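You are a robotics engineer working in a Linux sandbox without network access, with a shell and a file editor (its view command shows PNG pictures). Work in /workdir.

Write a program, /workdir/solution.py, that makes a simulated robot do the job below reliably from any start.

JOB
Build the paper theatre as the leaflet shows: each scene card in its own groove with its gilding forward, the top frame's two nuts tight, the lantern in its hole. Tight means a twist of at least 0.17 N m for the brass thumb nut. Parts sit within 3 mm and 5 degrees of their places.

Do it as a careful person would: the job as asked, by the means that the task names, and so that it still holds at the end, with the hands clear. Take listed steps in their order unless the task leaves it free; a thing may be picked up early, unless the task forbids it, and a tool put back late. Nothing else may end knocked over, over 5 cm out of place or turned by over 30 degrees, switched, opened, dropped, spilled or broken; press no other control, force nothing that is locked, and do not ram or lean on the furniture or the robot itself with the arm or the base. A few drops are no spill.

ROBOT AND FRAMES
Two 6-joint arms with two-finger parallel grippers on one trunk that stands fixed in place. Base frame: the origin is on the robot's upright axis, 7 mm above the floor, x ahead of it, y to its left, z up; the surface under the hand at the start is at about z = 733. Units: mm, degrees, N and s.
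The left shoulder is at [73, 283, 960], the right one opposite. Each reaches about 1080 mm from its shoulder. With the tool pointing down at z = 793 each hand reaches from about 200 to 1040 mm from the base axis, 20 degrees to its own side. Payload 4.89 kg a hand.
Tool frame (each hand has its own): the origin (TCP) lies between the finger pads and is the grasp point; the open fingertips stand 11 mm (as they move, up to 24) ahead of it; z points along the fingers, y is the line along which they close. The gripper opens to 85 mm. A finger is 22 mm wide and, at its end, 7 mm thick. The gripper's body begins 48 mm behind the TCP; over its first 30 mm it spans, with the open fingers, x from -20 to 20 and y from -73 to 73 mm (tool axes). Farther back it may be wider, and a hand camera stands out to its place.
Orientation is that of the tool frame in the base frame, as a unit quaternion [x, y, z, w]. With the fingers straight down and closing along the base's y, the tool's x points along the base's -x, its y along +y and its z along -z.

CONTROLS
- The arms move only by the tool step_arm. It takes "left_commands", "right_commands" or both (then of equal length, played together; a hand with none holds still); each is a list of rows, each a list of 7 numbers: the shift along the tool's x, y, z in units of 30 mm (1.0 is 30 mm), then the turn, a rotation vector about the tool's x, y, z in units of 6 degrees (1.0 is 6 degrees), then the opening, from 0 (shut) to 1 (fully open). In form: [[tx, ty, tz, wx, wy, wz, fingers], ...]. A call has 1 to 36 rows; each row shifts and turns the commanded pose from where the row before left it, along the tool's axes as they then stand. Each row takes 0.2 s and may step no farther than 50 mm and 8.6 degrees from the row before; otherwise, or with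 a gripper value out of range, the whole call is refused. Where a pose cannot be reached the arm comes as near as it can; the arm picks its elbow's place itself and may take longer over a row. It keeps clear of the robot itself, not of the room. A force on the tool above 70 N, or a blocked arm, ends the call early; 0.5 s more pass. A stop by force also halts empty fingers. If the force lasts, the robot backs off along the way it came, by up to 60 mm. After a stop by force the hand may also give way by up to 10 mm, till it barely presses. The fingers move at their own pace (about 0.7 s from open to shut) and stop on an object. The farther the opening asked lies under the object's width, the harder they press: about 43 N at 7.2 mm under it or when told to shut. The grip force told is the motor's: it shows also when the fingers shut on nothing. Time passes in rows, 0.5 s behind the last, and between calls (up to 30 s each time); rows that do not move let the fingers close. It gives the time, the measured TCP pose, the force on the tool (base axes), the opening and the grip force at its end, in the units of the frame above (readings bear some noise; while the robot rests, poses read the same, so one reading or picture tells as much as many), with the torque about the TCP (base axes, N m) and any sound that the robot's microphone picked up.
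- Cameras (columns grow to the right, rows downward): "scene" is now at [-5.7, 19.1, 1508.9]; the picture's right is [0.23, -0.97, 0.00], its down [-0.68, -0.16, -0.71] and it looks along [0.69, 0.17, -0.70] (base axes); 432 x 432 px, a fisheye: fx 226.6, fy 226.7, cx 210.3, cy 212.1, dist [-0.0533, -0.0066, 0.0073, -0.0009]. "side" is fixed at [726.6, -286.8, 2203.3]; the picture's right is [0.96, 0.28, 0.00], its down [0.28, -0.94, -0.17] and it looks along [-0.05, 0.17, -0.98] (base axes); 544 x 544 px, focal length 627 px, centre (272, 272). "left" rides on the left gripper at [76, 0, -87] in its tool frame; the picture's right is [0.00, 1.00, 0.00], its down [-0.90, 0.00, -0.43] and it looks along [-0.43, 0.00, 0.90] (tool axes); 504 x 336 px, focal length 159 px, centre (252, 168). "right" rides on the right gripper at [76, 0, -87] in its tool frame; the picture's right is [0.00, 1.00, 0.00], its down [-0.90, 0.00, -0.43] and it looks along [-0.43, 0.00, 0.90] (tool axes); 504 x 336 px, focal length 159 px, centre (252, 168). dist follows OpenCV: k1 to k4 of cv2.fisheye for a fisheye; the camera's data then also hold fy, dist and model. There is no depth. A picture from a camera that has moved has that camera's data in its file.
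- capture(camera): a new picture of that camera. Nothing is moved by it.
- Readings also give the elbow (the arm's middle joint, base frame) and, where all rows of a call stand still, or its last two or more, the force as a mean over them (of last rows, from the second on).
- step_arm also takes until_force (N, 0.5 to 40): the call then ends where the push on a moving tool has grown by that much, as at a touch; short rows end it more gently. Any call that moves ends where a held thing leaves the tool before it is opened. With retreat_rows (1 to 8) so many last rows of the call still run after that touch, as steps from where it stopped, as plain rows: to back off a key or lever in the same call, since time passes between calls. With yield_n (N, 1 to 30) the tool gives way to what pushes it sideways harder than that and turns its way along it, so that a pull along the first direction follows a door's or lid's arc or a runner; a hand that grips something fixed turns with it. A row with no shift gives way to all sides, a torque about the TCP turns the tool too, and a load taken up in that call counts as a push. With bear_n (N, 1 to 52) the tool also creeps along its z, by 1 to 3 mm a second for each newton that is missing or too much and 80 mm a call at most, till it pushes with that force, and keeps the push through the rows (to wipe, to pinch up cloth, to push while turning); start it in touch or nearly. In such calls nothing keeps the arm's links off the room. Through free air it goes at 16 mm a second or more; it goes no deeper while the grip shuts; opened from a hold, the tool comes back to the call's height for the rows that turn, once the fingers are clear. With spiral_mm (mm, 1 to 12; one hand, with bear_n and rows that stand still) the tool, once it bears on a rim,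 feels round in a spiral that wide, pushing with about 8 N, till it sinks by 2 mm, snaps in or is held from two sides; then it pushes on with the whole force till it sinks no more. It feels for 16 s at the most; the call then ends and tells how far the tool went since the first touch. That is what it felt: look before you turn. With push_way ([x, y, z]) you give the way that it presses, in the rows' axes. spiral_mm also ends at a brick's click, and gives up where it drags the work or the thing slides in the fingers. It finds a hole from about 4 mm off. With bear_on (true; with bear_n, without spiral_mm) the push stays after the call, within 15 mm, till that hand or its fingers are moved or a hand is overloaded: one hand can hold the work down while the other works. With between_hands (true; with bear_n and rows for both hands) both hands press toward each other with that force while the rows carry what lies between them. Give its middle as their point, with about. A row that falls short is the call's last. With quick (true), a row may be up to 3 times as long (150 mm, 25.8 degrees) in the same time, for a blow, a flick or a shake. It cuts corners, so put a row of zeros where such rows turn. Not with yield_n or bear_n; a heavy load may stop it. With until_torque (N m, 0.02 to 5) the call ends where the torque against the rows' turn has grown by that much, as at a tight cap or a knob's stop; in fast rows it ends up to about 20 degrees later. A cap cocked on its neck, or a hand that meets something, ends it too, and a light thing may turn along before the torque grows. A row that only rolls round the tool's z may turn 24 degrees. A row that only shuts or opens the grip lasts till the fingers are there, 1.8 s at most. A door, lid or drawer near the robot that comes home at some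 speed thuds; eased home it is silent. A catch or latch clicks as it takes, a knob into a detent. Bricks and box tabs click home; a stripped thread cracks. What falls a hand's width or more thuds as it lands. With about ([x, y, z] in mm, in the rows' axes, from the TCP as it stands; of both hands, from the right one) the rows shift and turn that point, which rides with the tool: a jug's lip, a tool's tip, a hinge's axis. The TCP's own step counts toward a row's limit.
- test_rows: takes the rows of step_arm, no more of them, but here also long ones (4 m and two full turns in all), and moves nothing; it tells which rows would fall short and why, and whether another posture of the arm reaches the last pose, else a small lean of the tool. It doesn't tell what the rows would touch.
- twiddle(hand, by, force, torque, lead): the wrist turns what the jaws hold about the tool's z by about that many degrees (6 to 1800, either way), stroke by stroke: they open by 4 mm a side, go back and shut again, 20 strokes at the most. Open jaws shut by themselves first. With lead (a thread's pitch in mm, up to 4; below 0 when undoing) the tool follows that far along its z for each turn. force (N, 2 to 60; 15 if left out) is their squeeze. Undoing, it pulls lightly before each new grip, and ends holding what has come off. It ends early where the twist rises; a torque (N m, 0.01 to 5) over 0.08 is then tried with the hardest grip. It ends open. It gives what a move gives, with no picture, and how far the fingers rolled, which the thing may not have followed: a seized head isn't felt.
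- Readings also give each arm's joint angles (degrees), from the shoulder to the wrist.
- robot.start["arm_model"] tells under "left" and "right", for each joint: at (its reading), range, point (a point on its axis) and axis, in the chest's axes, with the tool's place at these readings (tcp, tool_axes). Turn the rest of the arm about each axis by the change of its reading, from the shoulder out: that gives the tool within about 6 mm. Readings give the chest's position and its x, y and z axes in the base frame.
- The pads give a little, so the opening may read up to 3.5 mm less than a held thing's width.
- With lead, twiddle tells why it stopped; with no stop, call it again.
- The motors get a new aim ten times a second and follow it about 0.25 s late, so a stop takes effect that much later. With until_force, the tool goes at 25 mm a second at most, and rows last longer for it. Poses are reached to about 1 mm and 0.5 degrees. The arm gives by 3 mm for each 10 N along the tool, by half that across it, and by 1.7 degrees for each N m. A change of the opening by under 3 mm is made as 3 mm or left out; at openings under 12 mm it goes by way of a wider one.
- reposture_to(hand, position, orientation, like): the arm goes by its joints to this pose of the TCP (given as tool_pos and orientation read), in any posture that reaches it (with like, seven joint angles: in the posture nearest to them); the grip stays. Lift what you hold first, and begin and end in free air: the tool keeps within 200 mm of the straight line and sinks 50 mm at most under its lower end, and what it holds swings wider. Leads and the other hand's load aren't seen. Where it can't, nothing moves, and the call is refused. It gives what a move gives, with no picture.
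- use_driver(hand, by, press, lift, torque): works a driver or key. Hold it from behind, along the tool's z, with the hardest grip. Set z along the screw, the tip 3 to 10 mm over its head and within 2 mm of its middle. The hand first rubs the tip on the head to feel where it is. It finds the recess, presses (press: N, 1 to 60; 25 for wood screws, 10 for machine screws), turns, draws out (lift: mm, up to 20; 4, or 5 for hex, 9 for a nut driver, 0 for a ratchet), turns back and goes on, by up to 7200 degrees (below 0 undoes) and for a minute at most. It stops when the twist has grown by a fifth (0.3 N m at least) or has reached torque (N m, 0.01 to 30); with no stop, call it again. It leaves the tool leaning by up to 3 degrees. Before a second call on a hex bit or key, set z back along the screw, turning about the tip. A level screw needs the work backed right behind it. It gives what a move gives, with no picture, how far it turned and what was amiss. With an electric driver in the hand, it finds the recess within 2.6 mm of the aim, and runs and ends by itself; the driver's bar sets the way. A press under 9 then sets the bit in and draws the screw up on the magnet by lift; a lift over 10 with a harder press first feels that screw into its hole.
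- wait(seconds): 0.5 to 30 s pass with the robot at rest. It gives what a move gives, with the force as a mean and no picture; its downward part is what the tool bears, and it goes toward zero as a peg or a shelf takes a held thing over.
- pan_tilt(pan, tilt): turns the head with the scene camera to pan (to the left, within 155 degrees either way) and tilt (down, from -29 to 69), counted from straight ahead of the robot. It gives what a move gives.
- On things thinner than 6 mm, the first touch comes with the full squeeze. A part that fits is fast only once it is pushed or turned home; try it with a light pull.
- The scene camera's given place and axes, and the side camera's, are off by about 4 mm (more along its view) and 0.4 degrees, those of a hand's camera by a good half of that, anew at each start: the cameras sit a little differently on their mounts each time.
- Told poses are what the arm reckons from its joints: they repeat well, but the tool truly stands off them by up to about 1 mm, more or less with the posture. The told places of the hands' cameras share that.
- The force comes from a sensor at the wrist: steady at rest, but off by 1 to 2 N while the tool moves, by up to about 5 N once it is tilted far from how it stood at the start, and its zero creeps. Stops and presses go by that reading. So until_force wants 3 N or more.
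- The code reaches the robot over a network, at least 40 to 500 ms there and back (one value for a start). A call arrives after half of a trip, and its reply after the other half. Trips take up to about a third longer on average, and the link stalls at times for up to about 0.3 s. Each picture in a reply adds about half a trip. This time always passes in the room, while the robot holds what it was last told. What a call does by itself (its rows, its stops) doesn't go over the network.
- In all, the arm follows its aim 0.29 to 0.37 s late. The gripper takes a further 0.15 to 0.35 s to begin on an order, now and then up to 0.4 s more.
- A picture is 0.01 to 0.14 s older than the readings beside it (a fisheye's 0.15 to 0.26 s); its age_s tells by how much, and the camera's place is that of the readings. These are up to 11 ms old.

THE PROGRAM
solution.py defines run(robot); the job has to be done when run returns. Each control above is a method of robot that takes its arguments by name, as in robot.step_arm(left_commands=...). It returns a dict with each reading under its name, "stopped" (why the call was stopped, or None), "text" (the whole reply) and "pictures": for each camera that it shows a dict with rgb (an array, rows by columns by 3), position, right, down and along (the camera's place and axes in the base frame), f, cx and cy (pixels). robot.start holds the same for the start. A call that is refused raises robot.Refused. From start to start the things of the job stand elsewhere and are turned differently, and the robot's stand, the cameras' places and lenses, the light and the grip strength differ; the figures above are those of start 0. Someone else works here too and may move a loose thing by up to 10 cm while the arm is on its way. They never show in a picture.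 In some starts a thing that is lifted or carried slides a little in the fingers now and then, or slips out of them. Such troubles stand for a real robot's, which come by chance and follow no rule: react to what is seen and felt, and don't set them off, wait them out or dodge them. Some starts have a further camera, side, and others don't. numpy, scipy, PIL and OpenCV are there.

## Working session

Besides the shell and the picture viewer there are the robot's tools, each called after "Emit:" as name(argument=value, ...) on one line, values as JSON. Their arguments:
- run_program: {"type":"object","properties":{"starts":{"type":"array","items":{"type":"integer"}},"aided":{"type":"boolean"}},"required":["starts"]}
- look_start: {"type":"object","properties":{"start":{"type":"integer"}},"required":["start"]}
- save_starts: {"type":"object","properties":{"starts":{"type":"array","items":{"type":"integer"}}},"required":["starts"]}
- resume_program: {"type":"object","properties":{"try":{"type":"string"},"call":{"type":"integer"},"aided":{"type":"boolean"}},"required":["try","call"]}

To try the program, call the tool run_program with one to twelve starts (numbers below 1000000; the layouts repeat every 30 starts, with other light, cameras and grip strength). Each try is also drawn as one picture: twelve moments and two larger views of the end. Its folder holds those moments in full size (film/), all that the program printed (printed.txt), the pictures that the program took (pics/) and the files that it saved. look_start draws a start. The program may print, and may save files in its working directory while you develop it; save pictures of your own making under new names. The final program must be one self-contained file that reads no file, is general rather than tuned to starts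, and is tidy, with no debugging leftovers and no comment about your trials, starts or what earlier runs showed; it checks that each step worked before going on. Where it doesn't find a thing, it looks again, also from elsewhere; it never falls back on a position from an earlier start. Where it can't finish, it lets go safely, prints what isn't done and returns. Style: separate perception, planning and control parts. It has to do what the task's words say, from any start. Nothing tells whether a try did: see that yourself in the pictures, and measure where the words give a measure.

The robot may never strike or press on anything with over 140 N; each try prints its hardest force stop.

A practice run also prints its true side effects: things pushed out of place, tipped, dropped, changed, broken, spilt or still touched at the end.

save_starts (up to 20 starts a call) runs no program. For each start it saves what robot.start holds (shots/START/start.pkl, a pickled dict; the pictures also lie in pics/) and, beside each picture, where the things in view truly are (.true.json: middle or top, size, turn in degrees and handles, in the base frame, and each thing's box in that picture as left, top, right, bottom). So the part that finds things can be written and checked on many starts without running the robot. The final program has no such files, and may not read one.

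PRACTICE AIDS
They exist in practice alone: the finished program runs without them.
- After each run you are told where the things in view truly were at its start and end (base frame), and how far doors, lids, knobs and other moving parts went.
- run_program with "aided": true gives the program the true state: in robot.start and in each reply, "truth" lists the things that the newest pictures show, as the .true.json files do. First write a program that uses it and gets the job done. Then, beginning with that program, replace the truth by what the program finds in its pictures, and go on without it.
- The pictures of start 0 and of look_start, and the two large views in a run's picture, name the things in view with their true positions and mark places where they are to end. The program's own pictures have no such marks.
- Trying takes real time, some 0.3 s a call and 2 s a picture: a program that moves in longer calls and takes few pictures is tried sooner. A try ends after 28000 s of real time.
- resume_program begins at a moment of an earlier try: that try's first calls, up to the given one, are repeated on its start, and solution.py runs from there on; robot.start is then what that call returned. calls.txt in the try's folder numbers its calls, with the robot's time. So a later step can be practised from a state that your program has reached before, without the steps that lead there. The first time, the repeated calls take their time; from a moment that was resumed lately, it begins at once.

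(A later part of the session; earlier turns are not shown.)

```bash
cd /workdir && cat src/30_vision.py
```

```text
# ======================================================================================
# Perception: pictures, edge fitting and searching
# ======================================================================================


@dataclass
class View:
    """A hand camera's picture, with the tool's pose and opening at that moment."""
    image: np.ndarray
    focal: float
    centre: np.ndarray
    tool: np.ndarray
    mount: np.ndarray
    opening: float
    grey: np.ndarray  # the plinth's log colour as this camera shows it

    @property
    def camera(self):
        return self.tool @ self.mount

    def pixels(self, in_camera):
        return self.centre + self.focal * in_camera[..., :2] / np.maximum(in_camera[..., 2:], 1e-3)

    def sample(self, pixels):
        pixels = np.clip(pixels, -1e4, 1e4).astype(np.float32)
        return cv2.remap(self.image, pixels[..., 0], pixels[..., 1], cv2.INTER_CUBIC,
                         borderMode=cv2.BORDER_REPLICATE)

    def shows(self, points, blockers=(), fingers=True):
        """Which points of the base frame are in the picture and not hidden."""
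        in_camera = apply(inv(self.camera), points)
        pixels = self.pixels(in_camera)
        seen = (in_camera[..., 2] > 5) & (pixels > 3).all(-1)
        seen &= (pixels < np.array(self.image.shape[1::-1]) - 4).all(-1)
        if fingers:
            blockers = [*blockers, *(box.grown(1.5).moved(self.tool)
                                     for box in finger_boxes(self.opening))]
        for box in blockers:
            seen[seen] = ~box.hides(self.camera[:3, 3], points[seen])
        return seen

    def tones(self, blockers=()):
        """The picture's log colours against the plinth's; NaN where the hand or a blocker shows."""
        tones = np.log(cv2.GaussianBlur(self.image, (0, 0), 0.7) + 12) - np.float32(self.grey)
        for box in [*blockers, *moved(finger_boxes(self.opening), self.tool)]:
            points = apply(inv(self.camera), box.surface(20))
            pixels = np.clip(self.pixels(points[points[:, 2] > 5]), -5000, 5000)
            if len(pixels) > 2:
                cv2.fillConvexPoly(tones, cv2.convexHull(pixels.astype(np.int32)), (np.nan,) * 3)
        return tones

    def tones_at(self, tones, in_camera):
        pixels = np.clip(self.pixels(in_camera), -1e4, 1e4).astype(np.float32)
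        return cv2.remap(tones, pixels, None, cv2.INTER_LINEAR, borderValue=(np.nan,) * 3)


def strongest_edges(view, pixels, normals, bright, reach):
    """Offset along each normal and strength of the best edge within reach pixels."""
    at = np.arange(-reach - 1.5, reach + 1.6, 0.25)
    along = normals[:, None, ::-1] * [1, -1]
    middle = pixels[:, None] + at[:, None] * normals[:, None]
    profile = sum(view.sample(middle + k * along) for k in (-1, 0, 1)) / 3
    slope, at = profile[:, 4:] - profile[:, :-4], at[2:-2]
    strength = norm(slope, axis=2) * (slope.sum(2) * bright[:, None] >= 0)
    peak = np.zeros(strength.shape, bool)
    peak[:, 3:-3] = (strength[:, 3:-3] >= strength[:, 2:-4]) & (strength[:, 3:-3] > strength[:, 4:-2])
    merit = peak * np.sqrt(strength) * np.exp(-0.5 * (at / reach) ** 2)
    rows, best = np.arange(len(pixels)), np.clip(merit.argmax(1), 3, len(at) - 4)
    a, b, c = (strength[rows, best + k] for k in (-2, 0, 2))
    offset = at[best] + 0.5 * np.clip(0.5 * (a - c) / np.minimum(a - 2 * b + c, -1e-6), -1, 1)
    return offset, b * peak[rows, best]


@dataclass
class Fit:
    values: np.ndarray  # the unknowns
    spread: np.ndarray  # their standard deviations
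    support: float  # the share of visible edge samples that found their edge
    count: int  # the number of those samples
    pose: np.ndarray = None

    @property
    def merit(self):
        """Samples that found their edge less those that did not."""
        return self.count * (2 - 1 / max(self.support, 1e-3))


def fit_edges(views, shape, place, sigma, reaches, blockers=(), start=None):
    """Find the unknowns for which the shape's edges lie on those of the pictures.
    place(values, view) is the shape's pose; sigma says how far from 0 the unknowns may be."""
    sigma = np.asarray(sigma, float)
    values = np.zeros(len(sigma)) if start is None else np.array(start, float)
    for reach in reaches:
        matches = [match_edges(view, shape, place(values, view), reach, blockers) for view in views]
        visible = sum(match[-1] for match in matches)

        def misses(trial):
            return np.concatenate([
                (view.pixels(apply(inv(view.camera) @ place(trial, view), points)) * normals).sum(1)
                - found for view, (points, normals, found, _) in zip(views, matches)])

        for _ in range(4):
            miss = misses(values)
            slopes = np.stack([(misses(values + 0.01 * step) - miss) / 0.01
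                               for step in np.eye(len(sigma))], 1)
            scale = max(0.3, reach / 4)
            weights = 1 / (1 + (miss / scale) ** 2) / (2 * scale) ** 2
            stiffness = slopes.T @ (slopes * weights[:, None]) + np.diag(sigma ** -2)
            values = values - np.linalg.solve(stiffness, slopes.T @ (weights * miss) + values / sigma ** 2)
    count = int((np.abs(misses(values)) < getattr(shape, "leeway", 0.6)).sum())
    return Fit(values, np.sqrt(np.diag(inv(stiffness))), count / max(visible, 1), count)


def match_edges(view, shape, pose, reach, blockers):
    """The shape's visible edge samples that have an edge near them in the picture: points,
    picture normals, the found edges' places along those, and the number of visible samples."""
    eye = apply(inv(pose), view.camera[:3, 3])
    edges = shape.edges(eye)
    own = [box.grown(-0.3).moved(pose) for box in getattr(shape, "solid", shape.boxes)]
    edges = edges[view.shows(apply(pose, edges[:, :3]), [*own, *blockers], shape is not OpenHand)]
    to_camera = inv(view.camera) @ pose
    pixels = view.pixels(apply(to_camera, edges[:, :3]))
    ahead = view.pixels(apply(to_camera, edges[:, :3] + edges[:, 3:6])) - pixels
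    usable = norm(ahead, axis=1) > 0.05
    edges, pixels, normals = edges[usable], pixels[usable], unit(ahead[usable])[:, ::-1] * [1, -1]
    if not len(edges):
        return edges[:, :3], normals, np.zeros(0), 0
    offset, strength = strongest_edges(view, pixels, normals, edges[:, 6], reach)
    found = strength > 5
    return edges[found, :3], normals[found], ((pixels * normals).sum(1) + offset)[found], len(edges)


def align(views, shape, guess, sigma, reaches=(4, 2.5, 1.5, 1.5), blockers=(), pivot=(0, 0, 0)):
    """Refine a shape's pose. sigma bounds its shifts and turns in its own axes, about the pivot."""
    def place(values, _=None):
        return guess @ shift(*pivot) @ nudge(values) @ inv(shift(*pivot))

    fit = fit_edges(views, shape, place, sigma, reaches, blockers)
    fit.pose = place(fit.values)
    return fit


def calibrate_mount(views):
    """The camera's true place on the gripper, from the open gripper's own outline."""
    def place(values, view):
        return view.camera @ inv(CAMERA_MOUNT @ nudge(values))

    best = None
    for start in np.vstack([np.zeros(3), 4 * np.eye(3), -4 * np.eye(3)]):
        fit = fit_edges(views, OpenHand, place, (4, 4, 4, 0.4, 0.4, 0.4), (10, 6, 3, 1.5, 1.5),
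                        start=np.r_[start, 0, 0, 0])
        if best is None or fit.support > best.support:
            best = fit
        if best.support > 0.8:
            break
    if best.support < 0.5:
        raise Trouble("the hand camera does not show the gripper clearly")
    return CAMERA_MOUNT @ nudge(best.values)


def calibrate_roll(views, plinth):
    """How far the gripper is rolled against its readings, and the plinth's pose, from views
    of the plinth taken some way apart."""
    def place(values, view):
        unroll = view.tool @ turn(z=-values[6]) @ inv(view.tool)
        return unroll @ plinth @ nudge(values[:6])

    fit = fit_edges(views, Plinth, place, (5, 5, 8, 0.1, 0.1, 2, 0.5), (5, 3, 2, 1.5, 1.5))
    if fit.support < 0.5:
        raise Trouble("the plinth is not where it seemed to be")
    return fit.values[6], plinth @ nudge(fit.values[:6])


def contrasts(pairs, weight=1.0):
    """Probes: two points whose colours are compared, and a weight."""
    pairs = np.reshape(pairs, (-1, 6))
    return np.c_[pairs, np.full(len(pairs), weight)]


def across(edges, inside, outside, weight=1.0):
    """Probes across edge samples, from their left (as seen from above) to their right."""
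    left = np.cross([0, 0, 1], edges[:, 3:6])
    return contrasts(np.c_[edges[:, :3] + inside * left, edges[:, :3] - outside * left], weight)


def outline(corners, spacing):
    return np.vstack([line((*a, 0), (*b, 0), spacing, 10)
                      for a, b in zip(corners, corners[1:] + corners[:1])])


def colour_gap(a, b, lightness_weight):
    """How unlike two log colours are; their hue counts for more than their lightness."""
    miss = a - np.float32(b)
    lightness = miss.mean(-1)
    return np.sqrt(np.maximum((miss ** 2).sum(-1) - (3 - lightness_weight ** 2) * lightness ** 2, 0))


def towards(colour, full):
    """Rates two log colours by how far the first goes beyond the second in one direction."""
    return lambda first, second: np.clip((first - second) @ np.float32(colour) / full, -1, 1)


def unlike(full):
    return lambda first, second: np.minimum(norm(first - second, axis=-1) / full, 1)


def painted(colour, tolerance):
    """Rates two log colours by how well the first matches this one and differs from the second."""
    return lambda first, second: (np.exp(-(colour_gap(first, colour, 0.3) / tolerance) ** 2)
                                  * np.minimum(colour_gap(first, second, 0.7) / 0.2, 1))


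def postures(heights, yaws=(0,), pitches=(0,), pivot=0.0):
    """A shape's poses over a point of the table; pivot is the z of its own point that is there."""
    return [shift(z=height) @ turn(z=yaw) @ turn(y=pitch) @ shift(z=-pivot)
            for height, yaw, pitch in itertools.product(heights, yaws, pitches)]


@dataclass
class Pattern:
    """How a shape is told from its surroundings."""
    shape: type
    postures: list
    probes: np.ndarray
    rate: object
    step: float  # of the search
    score: float  # the least score of the probes
    play: tuple  # how far the shape may be from where the probes fit best
    merit: float  # the least merit of its edge fit
    sure: float = 0.6  # the least score of the probes in all views at once
    racked: bool = False  # whether a rack hides its foot
    sweep: float = 1.4  # how far the search reaches, in heights of the camera

    def cover(self, table):
        return [slab(0, RACK_HEIGHT).moved(table)] * self.racked

    @property
    def points(self):
        return self.probes[:, :6].reshape(-1, 3)

    def scores(self, view, tones, in_camera):
        """A score for each set of the probes' points, given in the camera's frame."""
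        seen, weights = view.tones_at(tones, in_camera), self.probes[:, 6]
        return np.nan_to_num(self.rate(seen[:, ::2], seen[:, 1::2])) @ weights / weights.clip(0).sum()


UPRIGHT = {pattern.shape: pattern for pattern in (
    Pattern(Plinth, postures([PLINTH_HEIGHT], range(-30, 31, 4)),
            across(outline(rectangle(86, 100), 25), 7, 7),
            towards((-1, -1, -1), 0.9), 6, 0.4, (6, 6, 20, 0.1, 0.1, 3), 60),
    Pattern(Leaflet, postures([0], range(-30, 31, 3)),
            np.vstack([across(line((0, 210, 0), (0, -210, 0), 28, 10), 7, 9),
                       across(Leaflet.edges(None)[::8], 7, 9)]),
            towards((1, 1, 1), 0.9), 7, 0.25, (6, 8, 1, 0.1, 2, 2), 20),
    Pattern(Wall, postures([RACK_FLOOR + WALL_HEIGHT]),
            contrasts([(x, y + dy, 0, -4, y, 0) for y in GROOVES for x, dy in ((-4, 8), (-4, -8), (2, 0))]),
            towards((1, 1, 1), 1.8), 2, 0.4, (3, 3, 2, 0.3, 1.5, 1.5), 160, racked=True),
    Pattern(Card, postures([RACK_FLOOR + CARD_HEIGHT]),
            np.vstack([contrasts([(0, y, 0, x, y, 0) for y in range(-60, 61, 20) for x in (4.5, -4.5)]),
                       contrasts([(0, s * 63, 0, 0, s * 71, 0) for s in (1, -1)], 4),
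                       contrasts([(0, y - 21, 0, 0, y, 0) for y in range(-42, 64, 21)], -2)]),
            unlike(0.45), 1.5, 0.25, (2, 4, 0.7, 0.2, 2.5, 0.5), 30, racked=True),
    Pattern(Frame, postures([FRAME_THICKNESS], range(-90, 90, 6)),
            np.vstack([across(outline(rectangle(66, 99), 28), 7, 7),
                       across(outline(rectangle(49, 56)[::-1], 28), 7, 7)]),
            towards((1, 1, 1), 0.9), 6, 0.3, (6, 6, 2, 0.2, 0.2, 5), 60),
    Pattern(Nut, postures([NUT_HEIGHT]),
            np.vstack([across(circle(0, 0, 0, 12.5, 10), 4.5, 8), across(circle(0, 0, 0, 8, 5), 0, -8)]),
            towards((0.3, 1, -1), 0.35), 2.5, 0.5, (3, 3, 1, 0.1, 0.1, 0.1), 25),
    Pattern(Lantern, postures([RACK_FLOOR + LANTERN_HEIGHT]),
            np.vstack([across(circle(0, 0, z, LANTERN_RADIUS, 8), 4, 4) for z in (-7, -60)]),
            towards((-1, 0, 1), 0.2), 2, 0.7, (2, 2, 1, 1, 1, 0.1), 30))}
ROW_PLAY = 0.6  # how far a card may stand aside from where it is expected in its rack


def fallen_pattern(kind):
    """How a part is told that leans, lies on its side, or lies on something else."""
    pattern = replace(UPRIGHT[SHAPES[kind]], play=(6, 6, 6, 8, 8, 8), racked=False, sweep=0.8)
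    on_top = PLINTH_HEIGHT + FRAME_TOP
    if kind == "frame":
        return replace(pattern, postures=postures([18, 35, on_top + 5], range(-90, 90, 6)))
    if kind == "nut":
        return replace(pattern, postures=postures(np.array([RACK_HEIGHT, on_top]) + NUT_HEIGHT),
                       play=(3, 3, 5, 0.1, 0.1, 0.1))
    if kind == "wall":
        probes = np.vstack([
            across(line((7, -62, 0), (7, 62, 0), 16, 6), 3, 3),
            contrasts([(-4, y, 0, -4, y + 8, 0) for y in GROOVES], 2),
            contrasts([(3, y, 0, 3, y + 8, 0) for y in GROOVES], -1.5),
            contrasts([(7, s * 59, z, 7, s * 65, z) for s in (1, -1) for z in range(0, -91, -15)], 1.5)])
        return replace(pattern, probes=probes, rate=unlike(0.4), play=(4, 9, 3, 2, 4, 3),
                       postures=postures([RACK_HEIGHT - 3], (-5, 0, 5), range(-40, 1, 10), -WALL_HEIGHT))
    if kind == "lantern":
        yaws = range(0, 360, 12)
        probes = contrasts([(0, s * inner, z, 0, s * outer, z) for s in (1, -1) for z, inner, outer in
                            ((-11, 4, 9), (-17, 3, 8), (-27, 0, 5), (-42, 0, 5), (-57, 3, 10))]
                           + [(-6, 0, -10, -6, 0, -5), (-5, 0, -18, -5, 0, -24)])
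        colours = 2 * (2 * [GLASS] + 3 * [PEWTER]) + 2 * [GLASS]
        return replace(pattern, probes=probes, rate=painted(colours, 0.16), step=3, score=0.35, sure=0.68,
                       play=(5, 3, 4, 6, 30, 0.1),
                       postures=postures([LANTERN_RADIUS, RACK_HEIGHT + LANTERN_RADIUS], yaws, [90], -33)
                       + postures([RACK_HEIGHT], yaws, (64, 116), -33))
< truncated lines 303-312 >
..., pitches, -CARD_HEIGHT)
                   + postures([RACK_HEIGHT - 3], yaws, (-110, 110), -CARD_HEIGHT / 2))


def search(view, pattern, table, blockers, count, rows=()):
    """The poses near the camera at which a pattern's probes fit best. If points are given as
    rows, only the lines through them along the table's x are searched."""
    above = shift(z=pattern.postures[0][2, 3])
    eye = apply(inv(table @ above), view.camera[:3, 3])
    span = np.arange(-pattern.sweep * eye[2], pattern.sweep * eye[2], pattern.step)
    lines = apply(inv(table), rows)[:, 1] if len(rows) else eye[1] + span
    cells = np.stack(np.meshgrid(eye[0] + span, lines, [0.0]), -1).reshape(-1, 3)
    cells = cells[view.shows(apply(table @ above, cells), fingers=False)]
    to_camera, tones = inv(view.camera) @ table, view.tones(blockers)
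    offsets = (cells @ to_camera[:3, :3].T).astype(np.float32)
    scores = np.zeros((len(pattern.postures), len(cells)))
    for score, posture in zip(scores, pattern.postures):
        points = apply(to_camera @ posture, pattern.points).astype(np.float32)
        for first in range(0, len(cells), 8000):
            some = slice(first, first + 8000)
            score[some] = pattern.scores(view, tones, offsets[some, None] + points)
    best, found = scores.max(0), []
    while len(found) < count and best.max(initial=0) > pattern.score:
        i = best.argmax()
        found.append(table @ shift(*cells[i]) @ pattern.postures[scores[:, i].argmax()])
        best[(np.abs(cells - cells[i])[:, :2] < (6 * pattern.step, 15 * pattern.step)).all(1)] = -1
    return found


def spot(views, pattern, table, blockers=(), count=3, rows=()):
    """Fits of the things on the table that match a pattern, the most convincing first.
    Each guess from one view has to hold up in all of them."""
    shape, fits = pattern.shape, []
    hiding, play = [*blockers, *pattern.cover(table)], list(pattern.play)
    if len(rows):
        play[1] = ROW_PLAY
    for view in views:
        for guess in search(view, pattern, table, blockers, count, rows):
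            first = align([view], shape, guess, play, (5, 3, 2), hiding)
            if first.support > 0.45:
                fits.append(align(views, shape, first.pose, play, (3, 2, 1.5), hiding))
    distinct = []
    for fit in sorted(fits, key=lambda fit: -fit.merit):
        taken = [box for other in distinct for box in moved(shape.boxes, other.pose)]
        if fit.merit > pattern.merit and all(box.distance(fit.pose[:3, 3]) > 15 for box in taken):
            distinct.append(fit)
    return [max((align(views, shape, fit.pose @ shift(aside), play, (2, 1.5, 1.5), hiding)
                 for aside in (0, 2.5, -2.5)),  # a thin part's one edge is easily taken for the other
                key=lambda fit: fit.merit) for fit in distinct]


def climb(views, pattern, guess):
    """The best score of a pattern in all views at once near a guess, and the pose that has it."""
    tones, middle = [view.tones() for view in views], pattern.points.mean(0)

    def cost(nudges):
        back = Rotation.from_rotvec(-nudges[3:].T, degrees=True).as_matrix()
        points = apply(guess, (pattern.points - middle) @ back + nudges[:3].T[:, None] + middle)
        return -np.mean([pattern.scores(view, seen, apply(inv(view.camera), points))
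                         for view, seen in zip(views, tones)], 0)

    best = differential_evolution(cost, np.outer(pattern.play, (-2, 2)), maxiter=80, popsize=25, tol=0.001,
                                  seed=0, polish=False, updating="deferred", vectorized=True)
    return -best.fun, guess @ shift(*middle) @ nudge(best.x) @ shift(*-middle)


def spot_fallen(views, pattern, table, blockers):
    """Fits of a part that has fallen, the most convincing first. Its colours lead, as its
    edges mingle with those of what it lies on."""
    found = [climb(views, pattern, guess)
             for view in views for guess in search(view, pattern, table, (), 3)]
    least = max([pattern.sure, *(score - 0.15 for score, _ in found)])
    fits = [align(views, pattern.shape, pose, pattern.play, (2, 2, 1.5, 1.5), blockers)
            for score, pose in found if score > least]
    return sorted((fit for fit in fits if fit.merit > pattern.merit), key=lambda fit: -fit.merit)


def colour_at(views, points):
    """The median log colour of some points of the base frame."""
    tones = np.vstack([view.tones_at(view.tones(), apply(inv(view.camera), points)[None])[0]
                       for view in views])
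    tones = tones[np.isfinite(tones[:, 0])]
    return np.median(tones, 0) if len(tones) else np.zeros(3)


def name_cards(colours, names):
    """Match cards by their colours with these names; gives (number of the card, name)."""
    distances = colour_gap(np.reshape(colours, (-1, 1, 3)), [CARDS[name] for name in names], 0.5)
    pairs = zip(*linear_sum_assignment(np.minimum(distances, 0.3) ** 2))
    return [(card, names[name]) for card, name in pairs if distances[card, name] < 0.3]


# ======================================================================================
# Perception: what is where
# ======================================================================================

LOST, GLIMPSED = 0, 1  # the merits of things that have to be looked at again


def toppled_card(pose, dropped):
    """A card's outline fits both ways round and up. It topples about its foot, so it keeps
    its left side, and its foot stays nearer to where it was dropped."""
    if pose[:3, 1] @ dropped[:3, 1] < 0:
        pose = pose @ turn(z=180)
    other = pose @ shift(z=-CARD_HEIGHT) @ turn(y=180)
    if tilt_of(pose) < 60:
        return max(pose, other, key=lambda top: top[2, 3])
    return min(pose, other, key=lambda top: norm(((top - dropped) @ shift(z=-CARD_HEIGHT))[:2, 3]))


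@dataclass(eq=False)
class Thing:
    kind: str
    pose: np.ndarray
    merit: float = LOST  # of its sighting
    colour: np.ndarray = None  # a card's, as in CARDS
    fallen: tuple = ()  # if it does not stand upright: the views that show it so

    @property
    def shape(self):
        return SHAPES[self.kind]

    @property
    def boxes(self):
        return moved(self.shape.boxes, self.pose)

    @property
    def middle(self):
        return np.mean([box.pose[:3, 3] for box in self.boxes], 0)

    @property
    def stance(self):
        """The pose that a hand has to go by."""
        return self.pose if self.fallen else level(self.pose)


@dataclass
class Scene:
    plinth: np.ndarray
    loose: list = field(default_factory=list)  # things where they were last seen
    built: list = field(default_factory=list)  # parts in the theatre, in the plinth's frame
    slots: list = field(default_factory=list)  # parts as they first stood in their racks
    misses: list = field(default_factory=list)  # grips that failed, as (hand, pose of the tool)

    @property
    def table(self):
        return raised(self.plinth, -PLINTH_HEIGHT)

    @property
    def theatre(self):
        return Group([(Plinth, np.eye(4)), *((part.shape, part.pose) for part in self.built)])

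    @property
    def racks(self):
        rack = Box.spanning((-24, 24), (-70, 70), (0, RACK_HEIGHT))
        return [rack.moved(raised(slot.pose, self.table[2, 3] - slot.pose[2, 3]))
                for slot in self.slots if slot.shape in (Wall, Card)]

    def known(self, kind, near=np.eye(4)):
        """The loose things of a kind, the nearest to a pose first."""
        return sorted((thing for thing in self.loose if thing.kind == kind),
                      key=lambda thing: gap_between(thing.pose, near)[0])

    def resting_place(self, thing):
        """Where a thing can be put back: in its rack, or else where it was picked up."""
        places = [slot.pose for slot in self.slots if slot.kind == thing.kind] or [thing.stance]
        return min(places, key=lambda place: gap_between(place, thing.pose)[0])

    def doubt(self, thing):
        """Keep a thing that was missed, dropped or set down as one to be looked for again,
        like those beside it, which it may have pushed."""
        if thing not in self.loose:
            self.loose.append(thing)
        for other in self.loose:
            if gap_between(other.pose, thing.pose)[0] < 55:
                other.merit = LOST

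    def times_missed(self, hand, tool):
        return sum(side == hand and max(gap_between(pose, tool)) < 5 for side, pose in self.misses)

    def loose_boxes(self, but=()):
        return [box for thing in self.loose if thing not in but for box in thing.boxes]

    def boxes(self, but=()):
        return moved(self.theatre.boxes, self.plinth) + self.loose_boxes(but)

    def note(self, views, shape, rows=()):
        """Add the upright things of this shape that the views show; keep the best sightings."""
        old = [thing for thing in self.loose if thing.shape is shape]
        wanted = [kind for kind in KIT if SHAPES[kind] is shape]
        for part in self.built:
            if part.shape is shape:
                wanted.remove(part.kind)
        new, count = [], max(3, len(wanted))
        for fit in spot(views, UPRIGHT[shape], self.table, self.boxes(but=old), count, rows):
            thing = Thing(wanted[0], fit.pose, fit.merit)
            if tilt_of(fit.pose) > 8:
                thing.fallen = tuple(views)
            if shape is Card:
                thing.colour = colour_at(views, apply(fit.pose, line((0, -60, 0), (0, 60, 0), 6)[:, :3]))
                if fit.spread[1] > 0.4 or fit.merit < 40 * len(views):
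                    thing.merit = GLIMPSED
            new.append(thing)
        kept = []
        for thing in sorted(new + old, key=lambda thing: -thing.merit):
            if all(gap_between(thing.pose, other.pose)[0] > 15 for other in kept):
                kept.append(thing)
        if shape is Card:
            kept = self.named(kept, wanted)
        self.loose = [thing for thing in self.loose if thing not in old] + kept[:len(wanted)]

    @staticmethod
    def named(cards, names):
        """Those of the cards that the names fit; the better seen cards choose first."""
        named = []
        for _, group in itertools.groupby(cards, lambda card: min(card.merit, GLIMPSED + 1)):
            group, left = list(group), [name for name in names if all(card.kind != name for card in named)]
            for number, name in name_cards([card.colour for card in group], left) if left else ():
                group[number].kind = name
                named.append(group[number])
        return named

    def note_fallen(self, views, kind, dropped):
        """Add a thing that was dropped at a pose and does not stand upright now, unless an
        upright sighting is about as convincing."""
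        blockers = self.boxes(but=self.known(kind))
        for fit in spot_fallen(views, fallen_pattern(kind), self.table, blockers):
            pose = toppled_card(fit.pose, dropped) if kind in CARDS else fit.pose
            rivals = self.known(kind, pose)
            if rivals and gap_between(rivals[0].pose, pose)[0] > 40:
                rivals.sort(key=lambda thing: thing.merit)
            if not rivals or fit.merit > 1.2 * rivals[0].merit:
                self.loose = [thing for thing in self.loose if thing not in rivals[:1]]
                self.loose.append(Thing(kind, pose, fit.merit, CARDS.get(kind), tuple(views)))

    def note_slots(self):
        """Remember where walls, cards and the lantern stand in their racks."""
        for thing in self.loose:
            standing = thing.shape in (Wall, Card, Lantern) and thing.merit > GLIMPSED and not thing.fallen
            if standing and all(gap_between(slot.pose, thing.pose)[0] > 20 for slot in self.slots):
                self.slots.append(Thing(thing.kind, level(thing.pose)))

    def confirm(self, view, thing):
        """Refine a loose thing's pose from close by; False if it is not there."""
        blockers, pattern = self.boxes(but=[thing]), UPRIGHT[thing.shape]
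        if thing.fallen:
            play = fallen_pattern(thing.kind).play
            pose = align([view, *thing.fallen], thing.shape, thing.pose, play, (3, 2, 1.5), blockers).pose
            fit = align([view], thing.shape, pose, np.minimum(play, 0.5), (2, 1.5), blockers)
        else:
            aside = ROW_PLAY if thing.shape is Card else 3  # a card is seen edge-on
            fit = align([view], thing.shape, thing.pose, np.minimum(pattern.play, (3, aside, 0.7, 1, 1, 2)),
                        blockers=blockers + pattern.cover(self.table))
        if fit.support < (0.5 if thing.fallen else 0.65) or fit.count < 15:
            return False
        thing.pose = fit.pose
        return True

    def update_plinth(self, view, blockers=()):
        fit = align([view], self.theatre, self.plinth, (2, 2, 2, 0.05, 0.05, 0.5), (3, 2, 1.5, 1.5),
                    [*blockers, *self.loose_boxes()])
        if fit.support > 0.55 and fit.count > 40:
            self.plinth = level(fit.pose)
        elif fit.support < 0.4 and fit.count > 100 * fit.support:
            raise Trouble("the theatre is not where it stood")

    def inspect(self, view, kind, seat):
        """A part's pose on the plinth, if the view shows it at or near its seat; else None."""
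        shape = SHAPES[kind]
        self.update_plinth(view, moved(shape.boxes, self.plinth @ seat))
        floor = Box.spanning((-86, 86), (-100, 100), (0, 2))  # edges down there are the plinth's
        blockers = moved([*self.theatre.solid, floor], self.plinth)
        lifts = (0,) if shape in (Nut, Lantern) else (0, 6, 12)  # a small part's height is not seen
        fit = max((align([view], shape, raised(self.plinth @ seat, lift), (1, 1, 1.5, 0.5, 0.5, 0.7),
                         (3, 2, 1.5, 1.5), blockers) for lift in lifts), key=lambda fit: fit.merit)
        return inv(self.plinth) @ fit.pose if fit.support > 0.55 and fit.count > 10 else None


def measure_in_hand(view, shape, held, slides):
    """A part's pose in the tool frame, starting from how it was picked up; None if not seen."""
    pivot = shift(z=held[2, 3] + 5)

    def fit_from(aside, sunk):
        def place(values, _=None):
            return view.tool @ shift(aside, 0, sunk) @ pivot @ nudge(values) @ inv(pivot) @ held

        rough = fit_edges([view], shape, place, np.maximum(slides, 0.001), (9, 6, 4, 2.5))
        fit = fit_edges([view], shape, place, np.maximum(slides, 0.3), (2, 1.5, 1.5), start=rough.values)
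        return replace(fit, pose=inv(view.tool) @ place(fit.values))

    best = max((fit_from(0, sunk) for sunk in (0, 4)), key=lambda fit: fit.merit)
    if best.support < 0.8:
        slid = [fit_from(aside, sunk) for aside in (0, 6, -6, 12, -12) for sunk in (-7, 0, 7, 14, 21)]
        best = max([best, *(fit for fit in slid if fit.support > best.support + 0.15)],
                   key=lambda fit: fit.merit)
    return best.pose if best.support > 0.6 else None
```

```bash
cd /workdir && sed -n 300,315p src/30_vision.py && cat src/40_planning.py src/50_control.py
```

```text
                       play=(5, 3, 4, 6, 30, 0.1),
                       postures=postures([LANTERN_RADIUS, RACK_HEIGHT + LANTERN_RADIUS], yaws, [90], -33)
                       + postures([RACK_HEIGHT], yaws, (64, 116), -33))
    ring = across(outline(rectangle(CARD_HEIGHT / 2, CARD_WIDTH / 2, CARD_HEIGHT / 2), 22), 5, 6)
    probes = contrasts(apply(turn(y=90), ring[:, :6].reshape(-1, 3)))
    if kind in SIDE_BARS:
        window = [(0, s * 62, z, 0, s * 30, z) for s in (1, -1) for z in (-38, -48)]
        probes = np.vstack([probes, contrasts(window, 1.5)])
    hue = np.array(CARDS[kind]) - np.mean(CARDS[kind])
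    rate = painted(CARDS[kind] + 0.4 * hue, 0.18 + 0.35 * norm(hue))  # a face is richer than the top
    yaws, pitches = (-10, 0, 10), (-90, -70, -45, -25, 25, 45, 90, 103)
    return replace(pattern, probes=probes, rate=rate, step=4, score=0.25, sure=0.68, merit=100,
                   postures=postures([RACK_HEIGHT], yaws, pitches, -CARD_HEIGHT)
                   + postures([RACK_HEIGHT - 3], yaws, (-110, 110), -CARD_HEIGHT / 2))


# ======================================================================================
# Planning: reach, clearance and the choice of hand and grasp
# ======================================================================================


class Kinematics:
    def __init__(self, start, side):
        model = start["arm_model"][side]
        chest = pose_of(np.array(start["chest axes"]).T, start["chest position"])
        real = norm(model["axis"], axis=1) > 0
        self.rest, self.limits = np.array(model["at"])[real], np.array(model["range"])[real]
        self.points = apply(chest, model["point"])[real]
        self.axes = (np.array(model["axis"]) @ chest[:3, :3].T)[real]
        self.tool = chest @ pose_of(np.array(model["tool_axes"]).T, model["tcp"])

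    def forward(self, joints):
        """The tool's pose and its Jacobian (turns weighted as at 300 mm)."""
        chain, lines = np.eye(4), []
        for axis, point, angle in zip(self.axes, self.points, joints - self.rest):
            lines.append((chain[:3, :3] @ axis, apply(chain, point)))
            chain = chain @ shift(*point) @ turn(*(axis * angle)) @ shift(*-point)
        tool = chain @ self.tool
        axes, points = map(np.array, zip(*lines))
        return tool, np.c_[np.cross(axes, tool[:3, 3] - points), 300 * axes].T

    def slack(self, goal):
        """Degrees left to the nearest joint limit, a straight elbow included; -1 if out of reach."""
        joints = self.rest.copy()
        for _ in range(30):
            tool, jacobian = self.forward(joints)
            spin = cv2.Rodrigues(goal[:3, :3] @ tool[:3, :3].T)[0].ravel()
            error = np.r_[goal[:3, 3] - tool[:3, 3], 300 * spin]
            if norm(error) < 1:
                return min((joints - self.limits[:, 0]).min(), (self.limits[:, 1] - joints).min())
            step = np.degrees(np.linalg.solve(jacobian.T @ jacobian + 25 * np.eye(6), jacobian.T @ error))
            joints = np.clip(joints + step * min(1, 25 / np.abs(step).max()), *self.limits.T)
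        return -1.0


@dataclass
class Grip:
    """How a shape is held."""
    width: float  # of the part between the pads
    opening: float  # of the fingers as they come
    release: float  # of the fingers as they leave
    depth: float  # of the fingertips below the part's top
    lift: float  # that takes the part clear of its rack and its neighbours
    places: list  # (x, y, yaw of the tool) in the part's frame
    leans: tuple
    slides: tuple  # how far the part may shift along and turn about the tool's axes
    short: float = -5.0  # the hand ends at least this far above where it would seat the part
    tolerance: float = 1.8  # of the width

    def fits(self, opening):
        return abs(opening - self.width) < self.tolerance

    def poses(self):
        """The tool's poses in the part's frame."""
        for (x, y, yaw), lean in itertools.product(self.places, self.leans):
            corner = 11 * np.sin(np.radians(abs(lean)))
            tips = shift(x, y, corner - self.depth) @ pointing_down(yaw, lean)
            yield tips @ shift(z=-tip_reach(self.width))


def all_round(step):
    return [(0, 0, yaw) for yaw in range(-180, 180, step)]


GRIPS = {
    Wall: Grip(14, 34, 24, 30, 90, [(0, 28, -90), (0, -28, 90)], (0, 10, 20), (1, 0, 4, 0, 4, 0)),
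    Card: Grip(3, 22, 12.5, 12, 90, [(0, 15, -90), (0, -15, 90)], (0, 8), (0.8, 0, 3, 0, 4, 0),
               short=3),
    Frame: Grip(FRAME_BAR, 37, 27, 7.5, 40, [(x, 0, yaw) for x in (57.5, -57.5) for yaw in (90, -90)],
                (0, 8, 16, -8, -16), (2, 0, 4, 4, 4, 0)),
    Nut: Grip(2 * NUT_RADIUS, 42, 34, 10, 40, all_round(15), (0, 10, 20), (0.3, 0, 4, 0, 0, 0)),
    Lantern: Grip(2 * LANTERN_RADIUS, 35, 27, 20, 40, all_round(30), (0, 10, 20), (0.3, 0, 4, 4, 4, 0)),
}


def seating_grips(thing):
    """The grips with which a thing can be put straight into its seat."""
    grip = GRIPS[thing.shape]
    if tilt_of(thing.stance) > 45:
        return []
    if thing.fallen and thing.shape in (Wall, Card):  # it may lean on its neighbour
        return [replace(grip, depth=depth) for depth in (grip.depth, 12, 6)]
    return [grip]


def rescue_grips(kind):
    """The grips with which a fallen part can be picked up: the lantern by its post, a wall or
    card by the faces at one end, and a card by a side bar with one finger in its window."""
    shape, slides, grips = SHAPES[kind], (2, 0.5, 2, 3, 3, 3), []
    if shape is Lantern:
        grips += [Grip(5.2, 24, 20, 51.5, 40, [(x, 0, yaw)], (sense * lean,), slides, tolerance=4)
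                  for yaw, sense in ((0, 1), (180, -1)) for x, lean in ((2, 70), (3.5, 80))]
    if shape in (Wall, Card):
        width, length, height = 2 * shape.boxes[0].half
        grips += [Grip(width, width + 12, width + 10, height - 18, 40,
                       [(0, side * (length / 2 - 14), 90 * side)], (lean,), slides)
                  for side in (1, -1) for lean in (-60, -72)]
    if kind in SIDE_BARS:
        width, depth = SIDE_BARS[kind]
        for face, side, lean in itertools.product((1, -1), (1, -1), (55, 72, 89)):
            place = face * (11 * np.cos(np.radians(lean)) - 4), side * (CARD_WIDTH - width) / 2, 0
            grips.append(Grip(width, width + 18, width + 10, depth + 23, 40, [place], (-lean * face,),
                              slides, tolerance=4))
    return grips


def heading(tool):
    """The yaw of a tool that points down; 0 has the camera on the robot's side."""
    return np.degrees(np.arctan2(-tool[0, 1], tool[1, 1]))


@cache
def hand_points(*openings):
    return np.vstack([box.surface(7) for box in sum(map(finger_boxes, openings), WRIST_BOXES)])


def clearance(points, pose, obstacles):
    points = apply(pose, points)
    return min((box.distance(points).min() for box in obstacles), default=np.inf)


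def stand_off(thing, tool, distance=45):
    """Where the hand comes from to grip a thing: from above, or along the fingers if it has fallen."""
    return tool @ shift(z=-distance) if thing.fallen else raised(tool, distance)


def cruising(tool, plinth, load):
    """The same pose, high enough to take the fingers and their load (boxes in the tool frame)
    over the studs, even if the load sags."""
    hang = tip_reach(0)
    for box in load:
        corners = box.surface(np.inf) @ tool[:3, :3].T
        hang = max(hang, 8 + (0.1 * norm(corners[:, :2], axis=1) - corners[:, 2]).max())
    return raised(tool, max(0, plinth[2, 3] + STUD_TOP + 12 + hang - tool[2, 3]))


@dataclass
class Plan:
    arm: object
    grip: Grip
    grasp: np.ndarray  # the tool in the part's frame
    seat: np.ndarray  # the part's goal in the plinth's frame
    merit: float


def plan_transfer(arms, scene, thing, grips, seats, holder=()):
    """The hand, the grasp and the one of seats(grasp) that leave the most room to reach and
    to pass things by, or None. holder gives the boxes of a hand that holds the thing."""
    obstacles, best = scene.boxes(but=[thing]) + scene.racks, None
    around = [*obstacles, *holder]
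    if thing.fallen:  # the fingers may touch what it lies on
        supports = [*moved(scene.theatre.boxes, scene.plinth), *scene.racks, slab(-50, -2).moved(scene.table)]
        around = moved(supports, shift(z=-8)) + scene.loose_boxes(but=[thing])
    for grip, grasp in ((grip, grasp) for grip in grips for grasp in grip.poses()):
        pick, load = thing.stance @ grasp, moved(thing.shape.boxes, inv(grasp))
        passed = [pick, stand_off(thing, pick)] if thing.fallen else [pick]
        room = min(clearance(hand_points(grip.opening, grip.width), pose, around) for pose in passed)
        for seat in seats(grasp) if room > 2 and abs(heading(pick)) <= 135 else ():
            put = scene.plinth @ seat @ grasp
            merit = min(room, 12) / 6 - max(tilt_of(pick), tilt_of(put)) / 10
            merit -= (abs(heading(pick)) + abs(heading(put))) / 360
            if abs(heading(put)) > 135 or (best and merit + 1.5 < best.merit):
                continue
            room_to_put = clearance(hand_points(grip.release), raised(put, max(grip.short, 0)), obstacles)
            if room_to_put < -1.5:
                continue
            merit += min(room_to_put - 5, 0) / 2
            poses = [pick, put, *(cruising(pose, scene.plinth, load) for pose in (pick, put))]
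            for arm in arms:
                slack = min(arm.kinematics.slack(pose) for pose in poses)
                crossing = max(0, -arm.sign * pick[1, 3] / 100 - 1)
                total = merit + min(slack, 45) / 30 - crossing - 2 * scene.times_missed(arm.side, pick)
                if slack > 6 and (best is None or total > best.merit):
                    best = Plan(arm, grip, grasp, seat, total)
    return best


def facing_robot(seats):
    """Seats for a round part, turned so that the hand comes from the robot's side."""
    return lambda grasp: [seat @ turn(z=yaw - heading(grasp))
                          for seat in seats for yaw in (0, 30, -30, 60, -60)]


def plan_shifting(arms, scene, nut):
    """How to set a nut down in front of the plinth, where both hands reach."""
    spots = [shift(-135, y, NUT_HEIGHT - PLINTH_HEIGHT) for y in (0, -50, 50)]
    free = [spot for spot in spots if clearance(spot[None, :3, 3], scene.plinth, scene.boxes()) > 35]
    return plan_transfer(arms, scene, nut, [GRIPS[Nut]], facing_robot(free))


def plan_hand_over(arms, scene, thing, seats):
    """A plan for one hand to pick up a lying part and hold it upright in mid-air, and one for
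    the other hand to take it from there to its seat; or None."""
    ahead = inv(scene.plinth) @ shift(scene.plinth[0, 3] - 100, 0, scene.plinth[2, 3] + 250)
    without, pairs = replace(scene, loose=[other for other in scene.loose if other is not thing]), []
    for (giver, taker), grip in itertools.product((arms, arms[::-1]), rescue_grips(thing.kind)):
        held_up = ahead @ turn(z=-65 * giver.sign - yaw_of(next(grip.poses()) @ turn(y=-90)))
        if first := plan_transfer([giver], scene, thing, [grip], lambda grasp: [held_up]):
            upright = Thing(thing.kind, scene.plinth @ held_up)
            hand = moved(finger_boxes(grip.release) + WRIST_BOXES, upright.pose @ first.grasp)
            if second := plan_transfer([taker], without, upright, seating_grips(upright), seats, hand):
                pairs.append((first, second))
    return max(pairs, key=lambda pair: pair[0].merit + pair[1].merit, default=None)


def hooking_path(wall, plan):
    """Poses of the tool that take its front finger down before a wall in a leaning pose, and
    then along with the wall's top edge, ever deeper, till the hand is over the wall's foot."""
    grip, foot = plan.grip, level(wall @ shift(z=-WALL_HEIGHT))
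    spare = (grip.opening - grip.width) / 2
    tilts = np.linspace(tilt_of(wall), np.degrees(spare / WALL_HEIGHT), 5)
    edges = [apply(turn(y=-tilt), (-grip.width / 2, 0, WALL_HEIGHT)) for tilt in tilts]
    path = [shift(*edge) @ shift(grip.opening / 2, 0, grip.depth - depth)
            for edge, depth in zip(edges, (4.5, 5, 8, 12, 16))]
    return [foot @ pose @ plan.grasp for pose in (shift(-4) @ path[0], *path)]


def plan_screwing(arms, nut):
    """The hand that best reaches straight down to a nut, and its pose there."""
    grasp = next(GRIPS[Nut].poses())
    poses = [shift(*apply(nut, grasp[:3, 3])) @ pointing_down(yaw) for yaw in (0, 45, -45)]
    slack, arm, pose = max(((min(arm.kinematics.slack(pose), arm.kinematics.slack(raised(pose, 40))), arm, pose)
                            for arm in arms for pose in poses), key=lambda choice: choice[0])
    if slack < 3:
        raise Trouble("no hand reaches straight down to a nut")
    return arm, pose


def within_reach(arm, pose):
    """The pose, drawn toward the arm's shoulder as far as needed."""
    for _ in range(40):
        if arm.kinematics.slack(pose) > 10:
            break
        pose = shift(*15 * unit((arm.kinematics.points[0] - pose[:3, 3]) * (1, 1, 0))) @ pose
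    return pose


def blend(a, b, share):
    """A pose between two that point down, never turning through the back."""
    yaw = heading(a) + share * (heading(b) - heading(a))
    rest_a, rest_b = (turn(z=-heading(pose))[:3, :3] @ pose[:3, :3] for pose in (a, b))
    lean = nudge(share * six_of(pose_of(rest_a.T @ rest_b, 0)))
    place = a[:3, 3] + share * (b[:3, 3] - a[:3, 3])
    return shift(*place) @ turn(z=yaw) @ pose_of(rest_a, 0) @ lean


def detour(scene, start, goal, load, obstacles):
    """Poses from start to goal that swing toward the robot as far as the obstacles require,
    and whether they clear them. load holds the boxes of what is carried, in the tool frame."""
    points = np.vstack([hand_points(40)[::6], *(box.surface(15) for box in load)])
    needed = min(20, *(clearance(points, pose, obstacles) - 1 for pose in (start, goal)))
    for back in range(0, 241, 40):
        way = shift(*-back * scene.plinth[:3, 0])
        stops = [start, way @ start, way @ blend(start, goal, 0.5), way @ goal, goal]
        passed = [blend(a, b, share) for a, b in zip(stops, stops[1:]) for share in (0.25, 0.5, 0.75, 1)]
        if min(clearance(points, pose, obstacles) for pose in passed) > needed:
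            return stops, True
    return stops, False


def route(scene, start, goal, load, low=False):
    """Poses from start to goal that go over the theatre and keep off the leaflet.
    A low route goes round the theatre's front instead, if that way is free."""
    if low:
        ends = [raised(pose, max(start[2, 3], goal[2, 3]) - pose[2, 3]) for pose in (start, goal)]
        stops, free = detour(scene, *ends, load, scene.boxes() + scene.racks)
        if free:
            return [*stops, goal]
    ends = [cruising(pose, scene.plinth, load) for pose in (start, goal)]
    leaflet = [box for thing in scene.known("leaflet") for box in thing.boxes]
    return [*detour(scene, *ends, load, leaflet)[0], goal]


# ======================================================================================
# Control: one arm's moves, grips and pictures
# ======================================================================================

FULL_OPENING = 85.0
LIGHT_SQUEEZE, HARD_SQUEEZE = 15, 60  # N


@dataclass
class Hold:
    """A thing in a hand, with its pose in the tool frame as picked up and as last measured."""
    thing: Thing
    grip: Grip
    picked: np.ndarray
    measured: np.ndarray


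class Arm:
    def __init__(self, robot, readings, side):
        self.robot, self.readings, self.side = robot, readings, side
        self.sign = 1 if side == "left" else -1
        self.kinematics = Kinematics(robot.start, side)
        self.mount, self.roll, self.grey = CAMERA_MOUNT, 0.0, np.zeros(3)
        self.asked_opening = min(self.opening, FULL_OPENING)
        self.hold = None

    @property
    def load(self):
        """The boxes of what the hand carries, in the tool frame."""
        return moved(self.hold.thing.shape.boxes, self.hold.measured) if self.hold else []

    @property
    def opening(self):
        return self.readings[f"{self.side}_grip_width"]

    @property
    def wrist(self):
        return self.readings[f"{self.side}_joint angles"][-1]

    @property
    def pose(self):
        rotation = Rotation.from_quat(self.readings[f"{self.side}_orientation"]).as_matrix()
        return pose_of(rotation, self.readings[f"{self.side}_tool_pos"]) @ turn(z=self.roll)

    def near(self, pose):
        distance, angle = gap_between(self.pose, pose)
        return distance < 6 and angle < 2.5

    def carries(self, shape):
        return self.hold is not None and self.hold.thing.shape is shape

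    def call(self, control, **arguments):
        reply = getattr(self.robot, control)(**arguments)
        self.readings.update(reply)
        return reply

    def look(self):
        picture = self.call("capture", camera=self.side)["pictures"][self.side]
        axes = np.array([picture[name] for name in ("right", "down", "along")]).T
        rotation = Rotation.from_matrix(axes @ CAMERA_MOUNT[:3, :3].T).as_matrix()
        tool = pose_of(rotation, self.pose[:3, 3]) @ turn(z=self.roll)
        centre = np.array([picture["cx"], picture["cy"]]) - 0.5
        return View(picture["rgb"].astype(np.float32), picture["f"], centre, tool, self.mount,
                    self.opening, self.grey)

    def rows_for(self, motion, stride, still=0):
        """Rows for a straight motion that is given in the gripper's axes."""
        six = six_of(turn(z=self.roll) @ motion @ turn(z=-self.roll))
        count = int(max(1, np.ceil(norm(six[:3]) / stride), np.ceil(norm(six[3:]) / 8)))
        grip = self.asked_opening / FULL_OPENING
        rows = [[*(turn(*(six[3:] * k / count))[:3, :3].T @ six[:3] / count / 30),
                 *(six[3:] / count / 6), grip] for k in range(count)]
        return np.array(rows + [[0] * 6 + [grip]] * still).tolist()

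    def play(self, rows, **options):
        """Run rows; tells why they were stopped, or None."""
        for first in range(0, len(rows), 36):
            commands = {f"{self.side}_commands": rows[first:first + 36]}
            stopped = self.call("step_arm", **commands, **options)["stopped"]
            if stopped and "left the tool" in stopped and self.hold:
                raise Slipped(f"the part slipped out of the {self.side} hand")
            if stopped:
                return stopped
        return None

    def move(self, *stops, stride=40.0):
        """Go through free air, straight from one pose to the next."""
        rows, here = [], self.pose
        for stop in stops:
            if max(gap_between(here, stop)) > 0.5:
                rows, here = rows + self.rows_for(inv(here) @ stop, stride, still=1), stop
        stopped = self.play(rows)
        if not stopped and not self.near(stops[-1]):  # a push had held it off its aim at the start
            stopped = self.play(self.rows_for(inv(self.pose) @ stops[-1], 5), until_force=8)
        if not self.near(stops[-1]):
            raise FellShort(f"the {self.side} hand fell short: {stopped or 'out of reach'}")

    def settle(self, goal, within=0.25):
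        """Take out the error that the readings still show. The arm ignores very small steps,
        so each correction comes with a hop."""
        for _ in range(6):
            miss = goal[:3, 3] - self.pose[:3, 3]
            if max(norm(miss[:2]), abs(miss[2]) / 3, gap_between(self.pose, goal)[1] / 0.6) < within:
                return
            self.move(raised(goal, 3), goal, stride=15)

    def creep(self, goal, force, stride=2.5):
        """Go slowly to a pose; True if a touch ended it."""
        return bool(self.play(self.rows_for(inv(self.pose) @ goal, stride), until_force=force))

    def lower(self, height, force, stride=1.0, way=(0, 0, -1)):
        """Creep down to a height of the TCP; True if a touch ended it."""
        distance = (height - self.pose[2, 3]) / way[2]
        return self.creep(shift(*distance * np.array(way)) @ self.pose, force, stride)

    def bear(self, force, **options):
        """Push straight down with a steady force."""
        way = (turn(z=self.roll)[:3, :3] @ -self.pose[2, :3]).tolist()
        self.play(self.rows_for(np.eye(4), 1.0, still=4), bear_n=force, push_way=way, **options)

    def sink(self, height, force=4, stride=1.0):
        """Go down to a height of the TCP, lightly pushing past what only brushes the load;
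        True if something bars the way."""
        while self.pose[2, 3] > height + 1 and self.lower(height, force, stride):
            touched = self.pose[2, 3]
            if touched > height + 1:
                self.bear(5)
                if self.pose[2, 3] > touched - 1.5:
                    return True
        return False

    def grip(self, opening):
        """Drive the fingers to an opening and wait till they rest."""
        self.asked_opening = float(np.clip(opening, 0, FULL_OPENING))
        self.play(self.rows_for(np.eye(4), 1.0, still=4))

    def twiddle(self, degrees, torque, squeeze):
        """Screw a nut down till the twist reaches the torque. Tells how far the fingers rolled
        and the twist that stopped them, 0 if none did."""
        reply = self.call("twiddle", hand=self.side, by=degrees, lead=THREAD_PITCH, torque=torque,
                          force=squeeze)
        self.asked_opening = self.opening
        stopped = reply["stopped"] or ""
        slipping = re.search(r"at about ([\d.]+) N m", stopped)
        twist = float(slipping[1]) if slipping else torque * ("rose to the torque" in stopped)
        return reply["fingers rolled"], twist

    def unwind(self, wrist):
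        """Roll the tool back to a reading of the last joint."""
        sense = self.kinematics.axes[-1] @ self.kinematics.tool[:3, 2]
        half = turn(z=sense * (wrist - self.wrist) / 2)
        self.move(self.pose @ half, self.pose @ half @ half)
```

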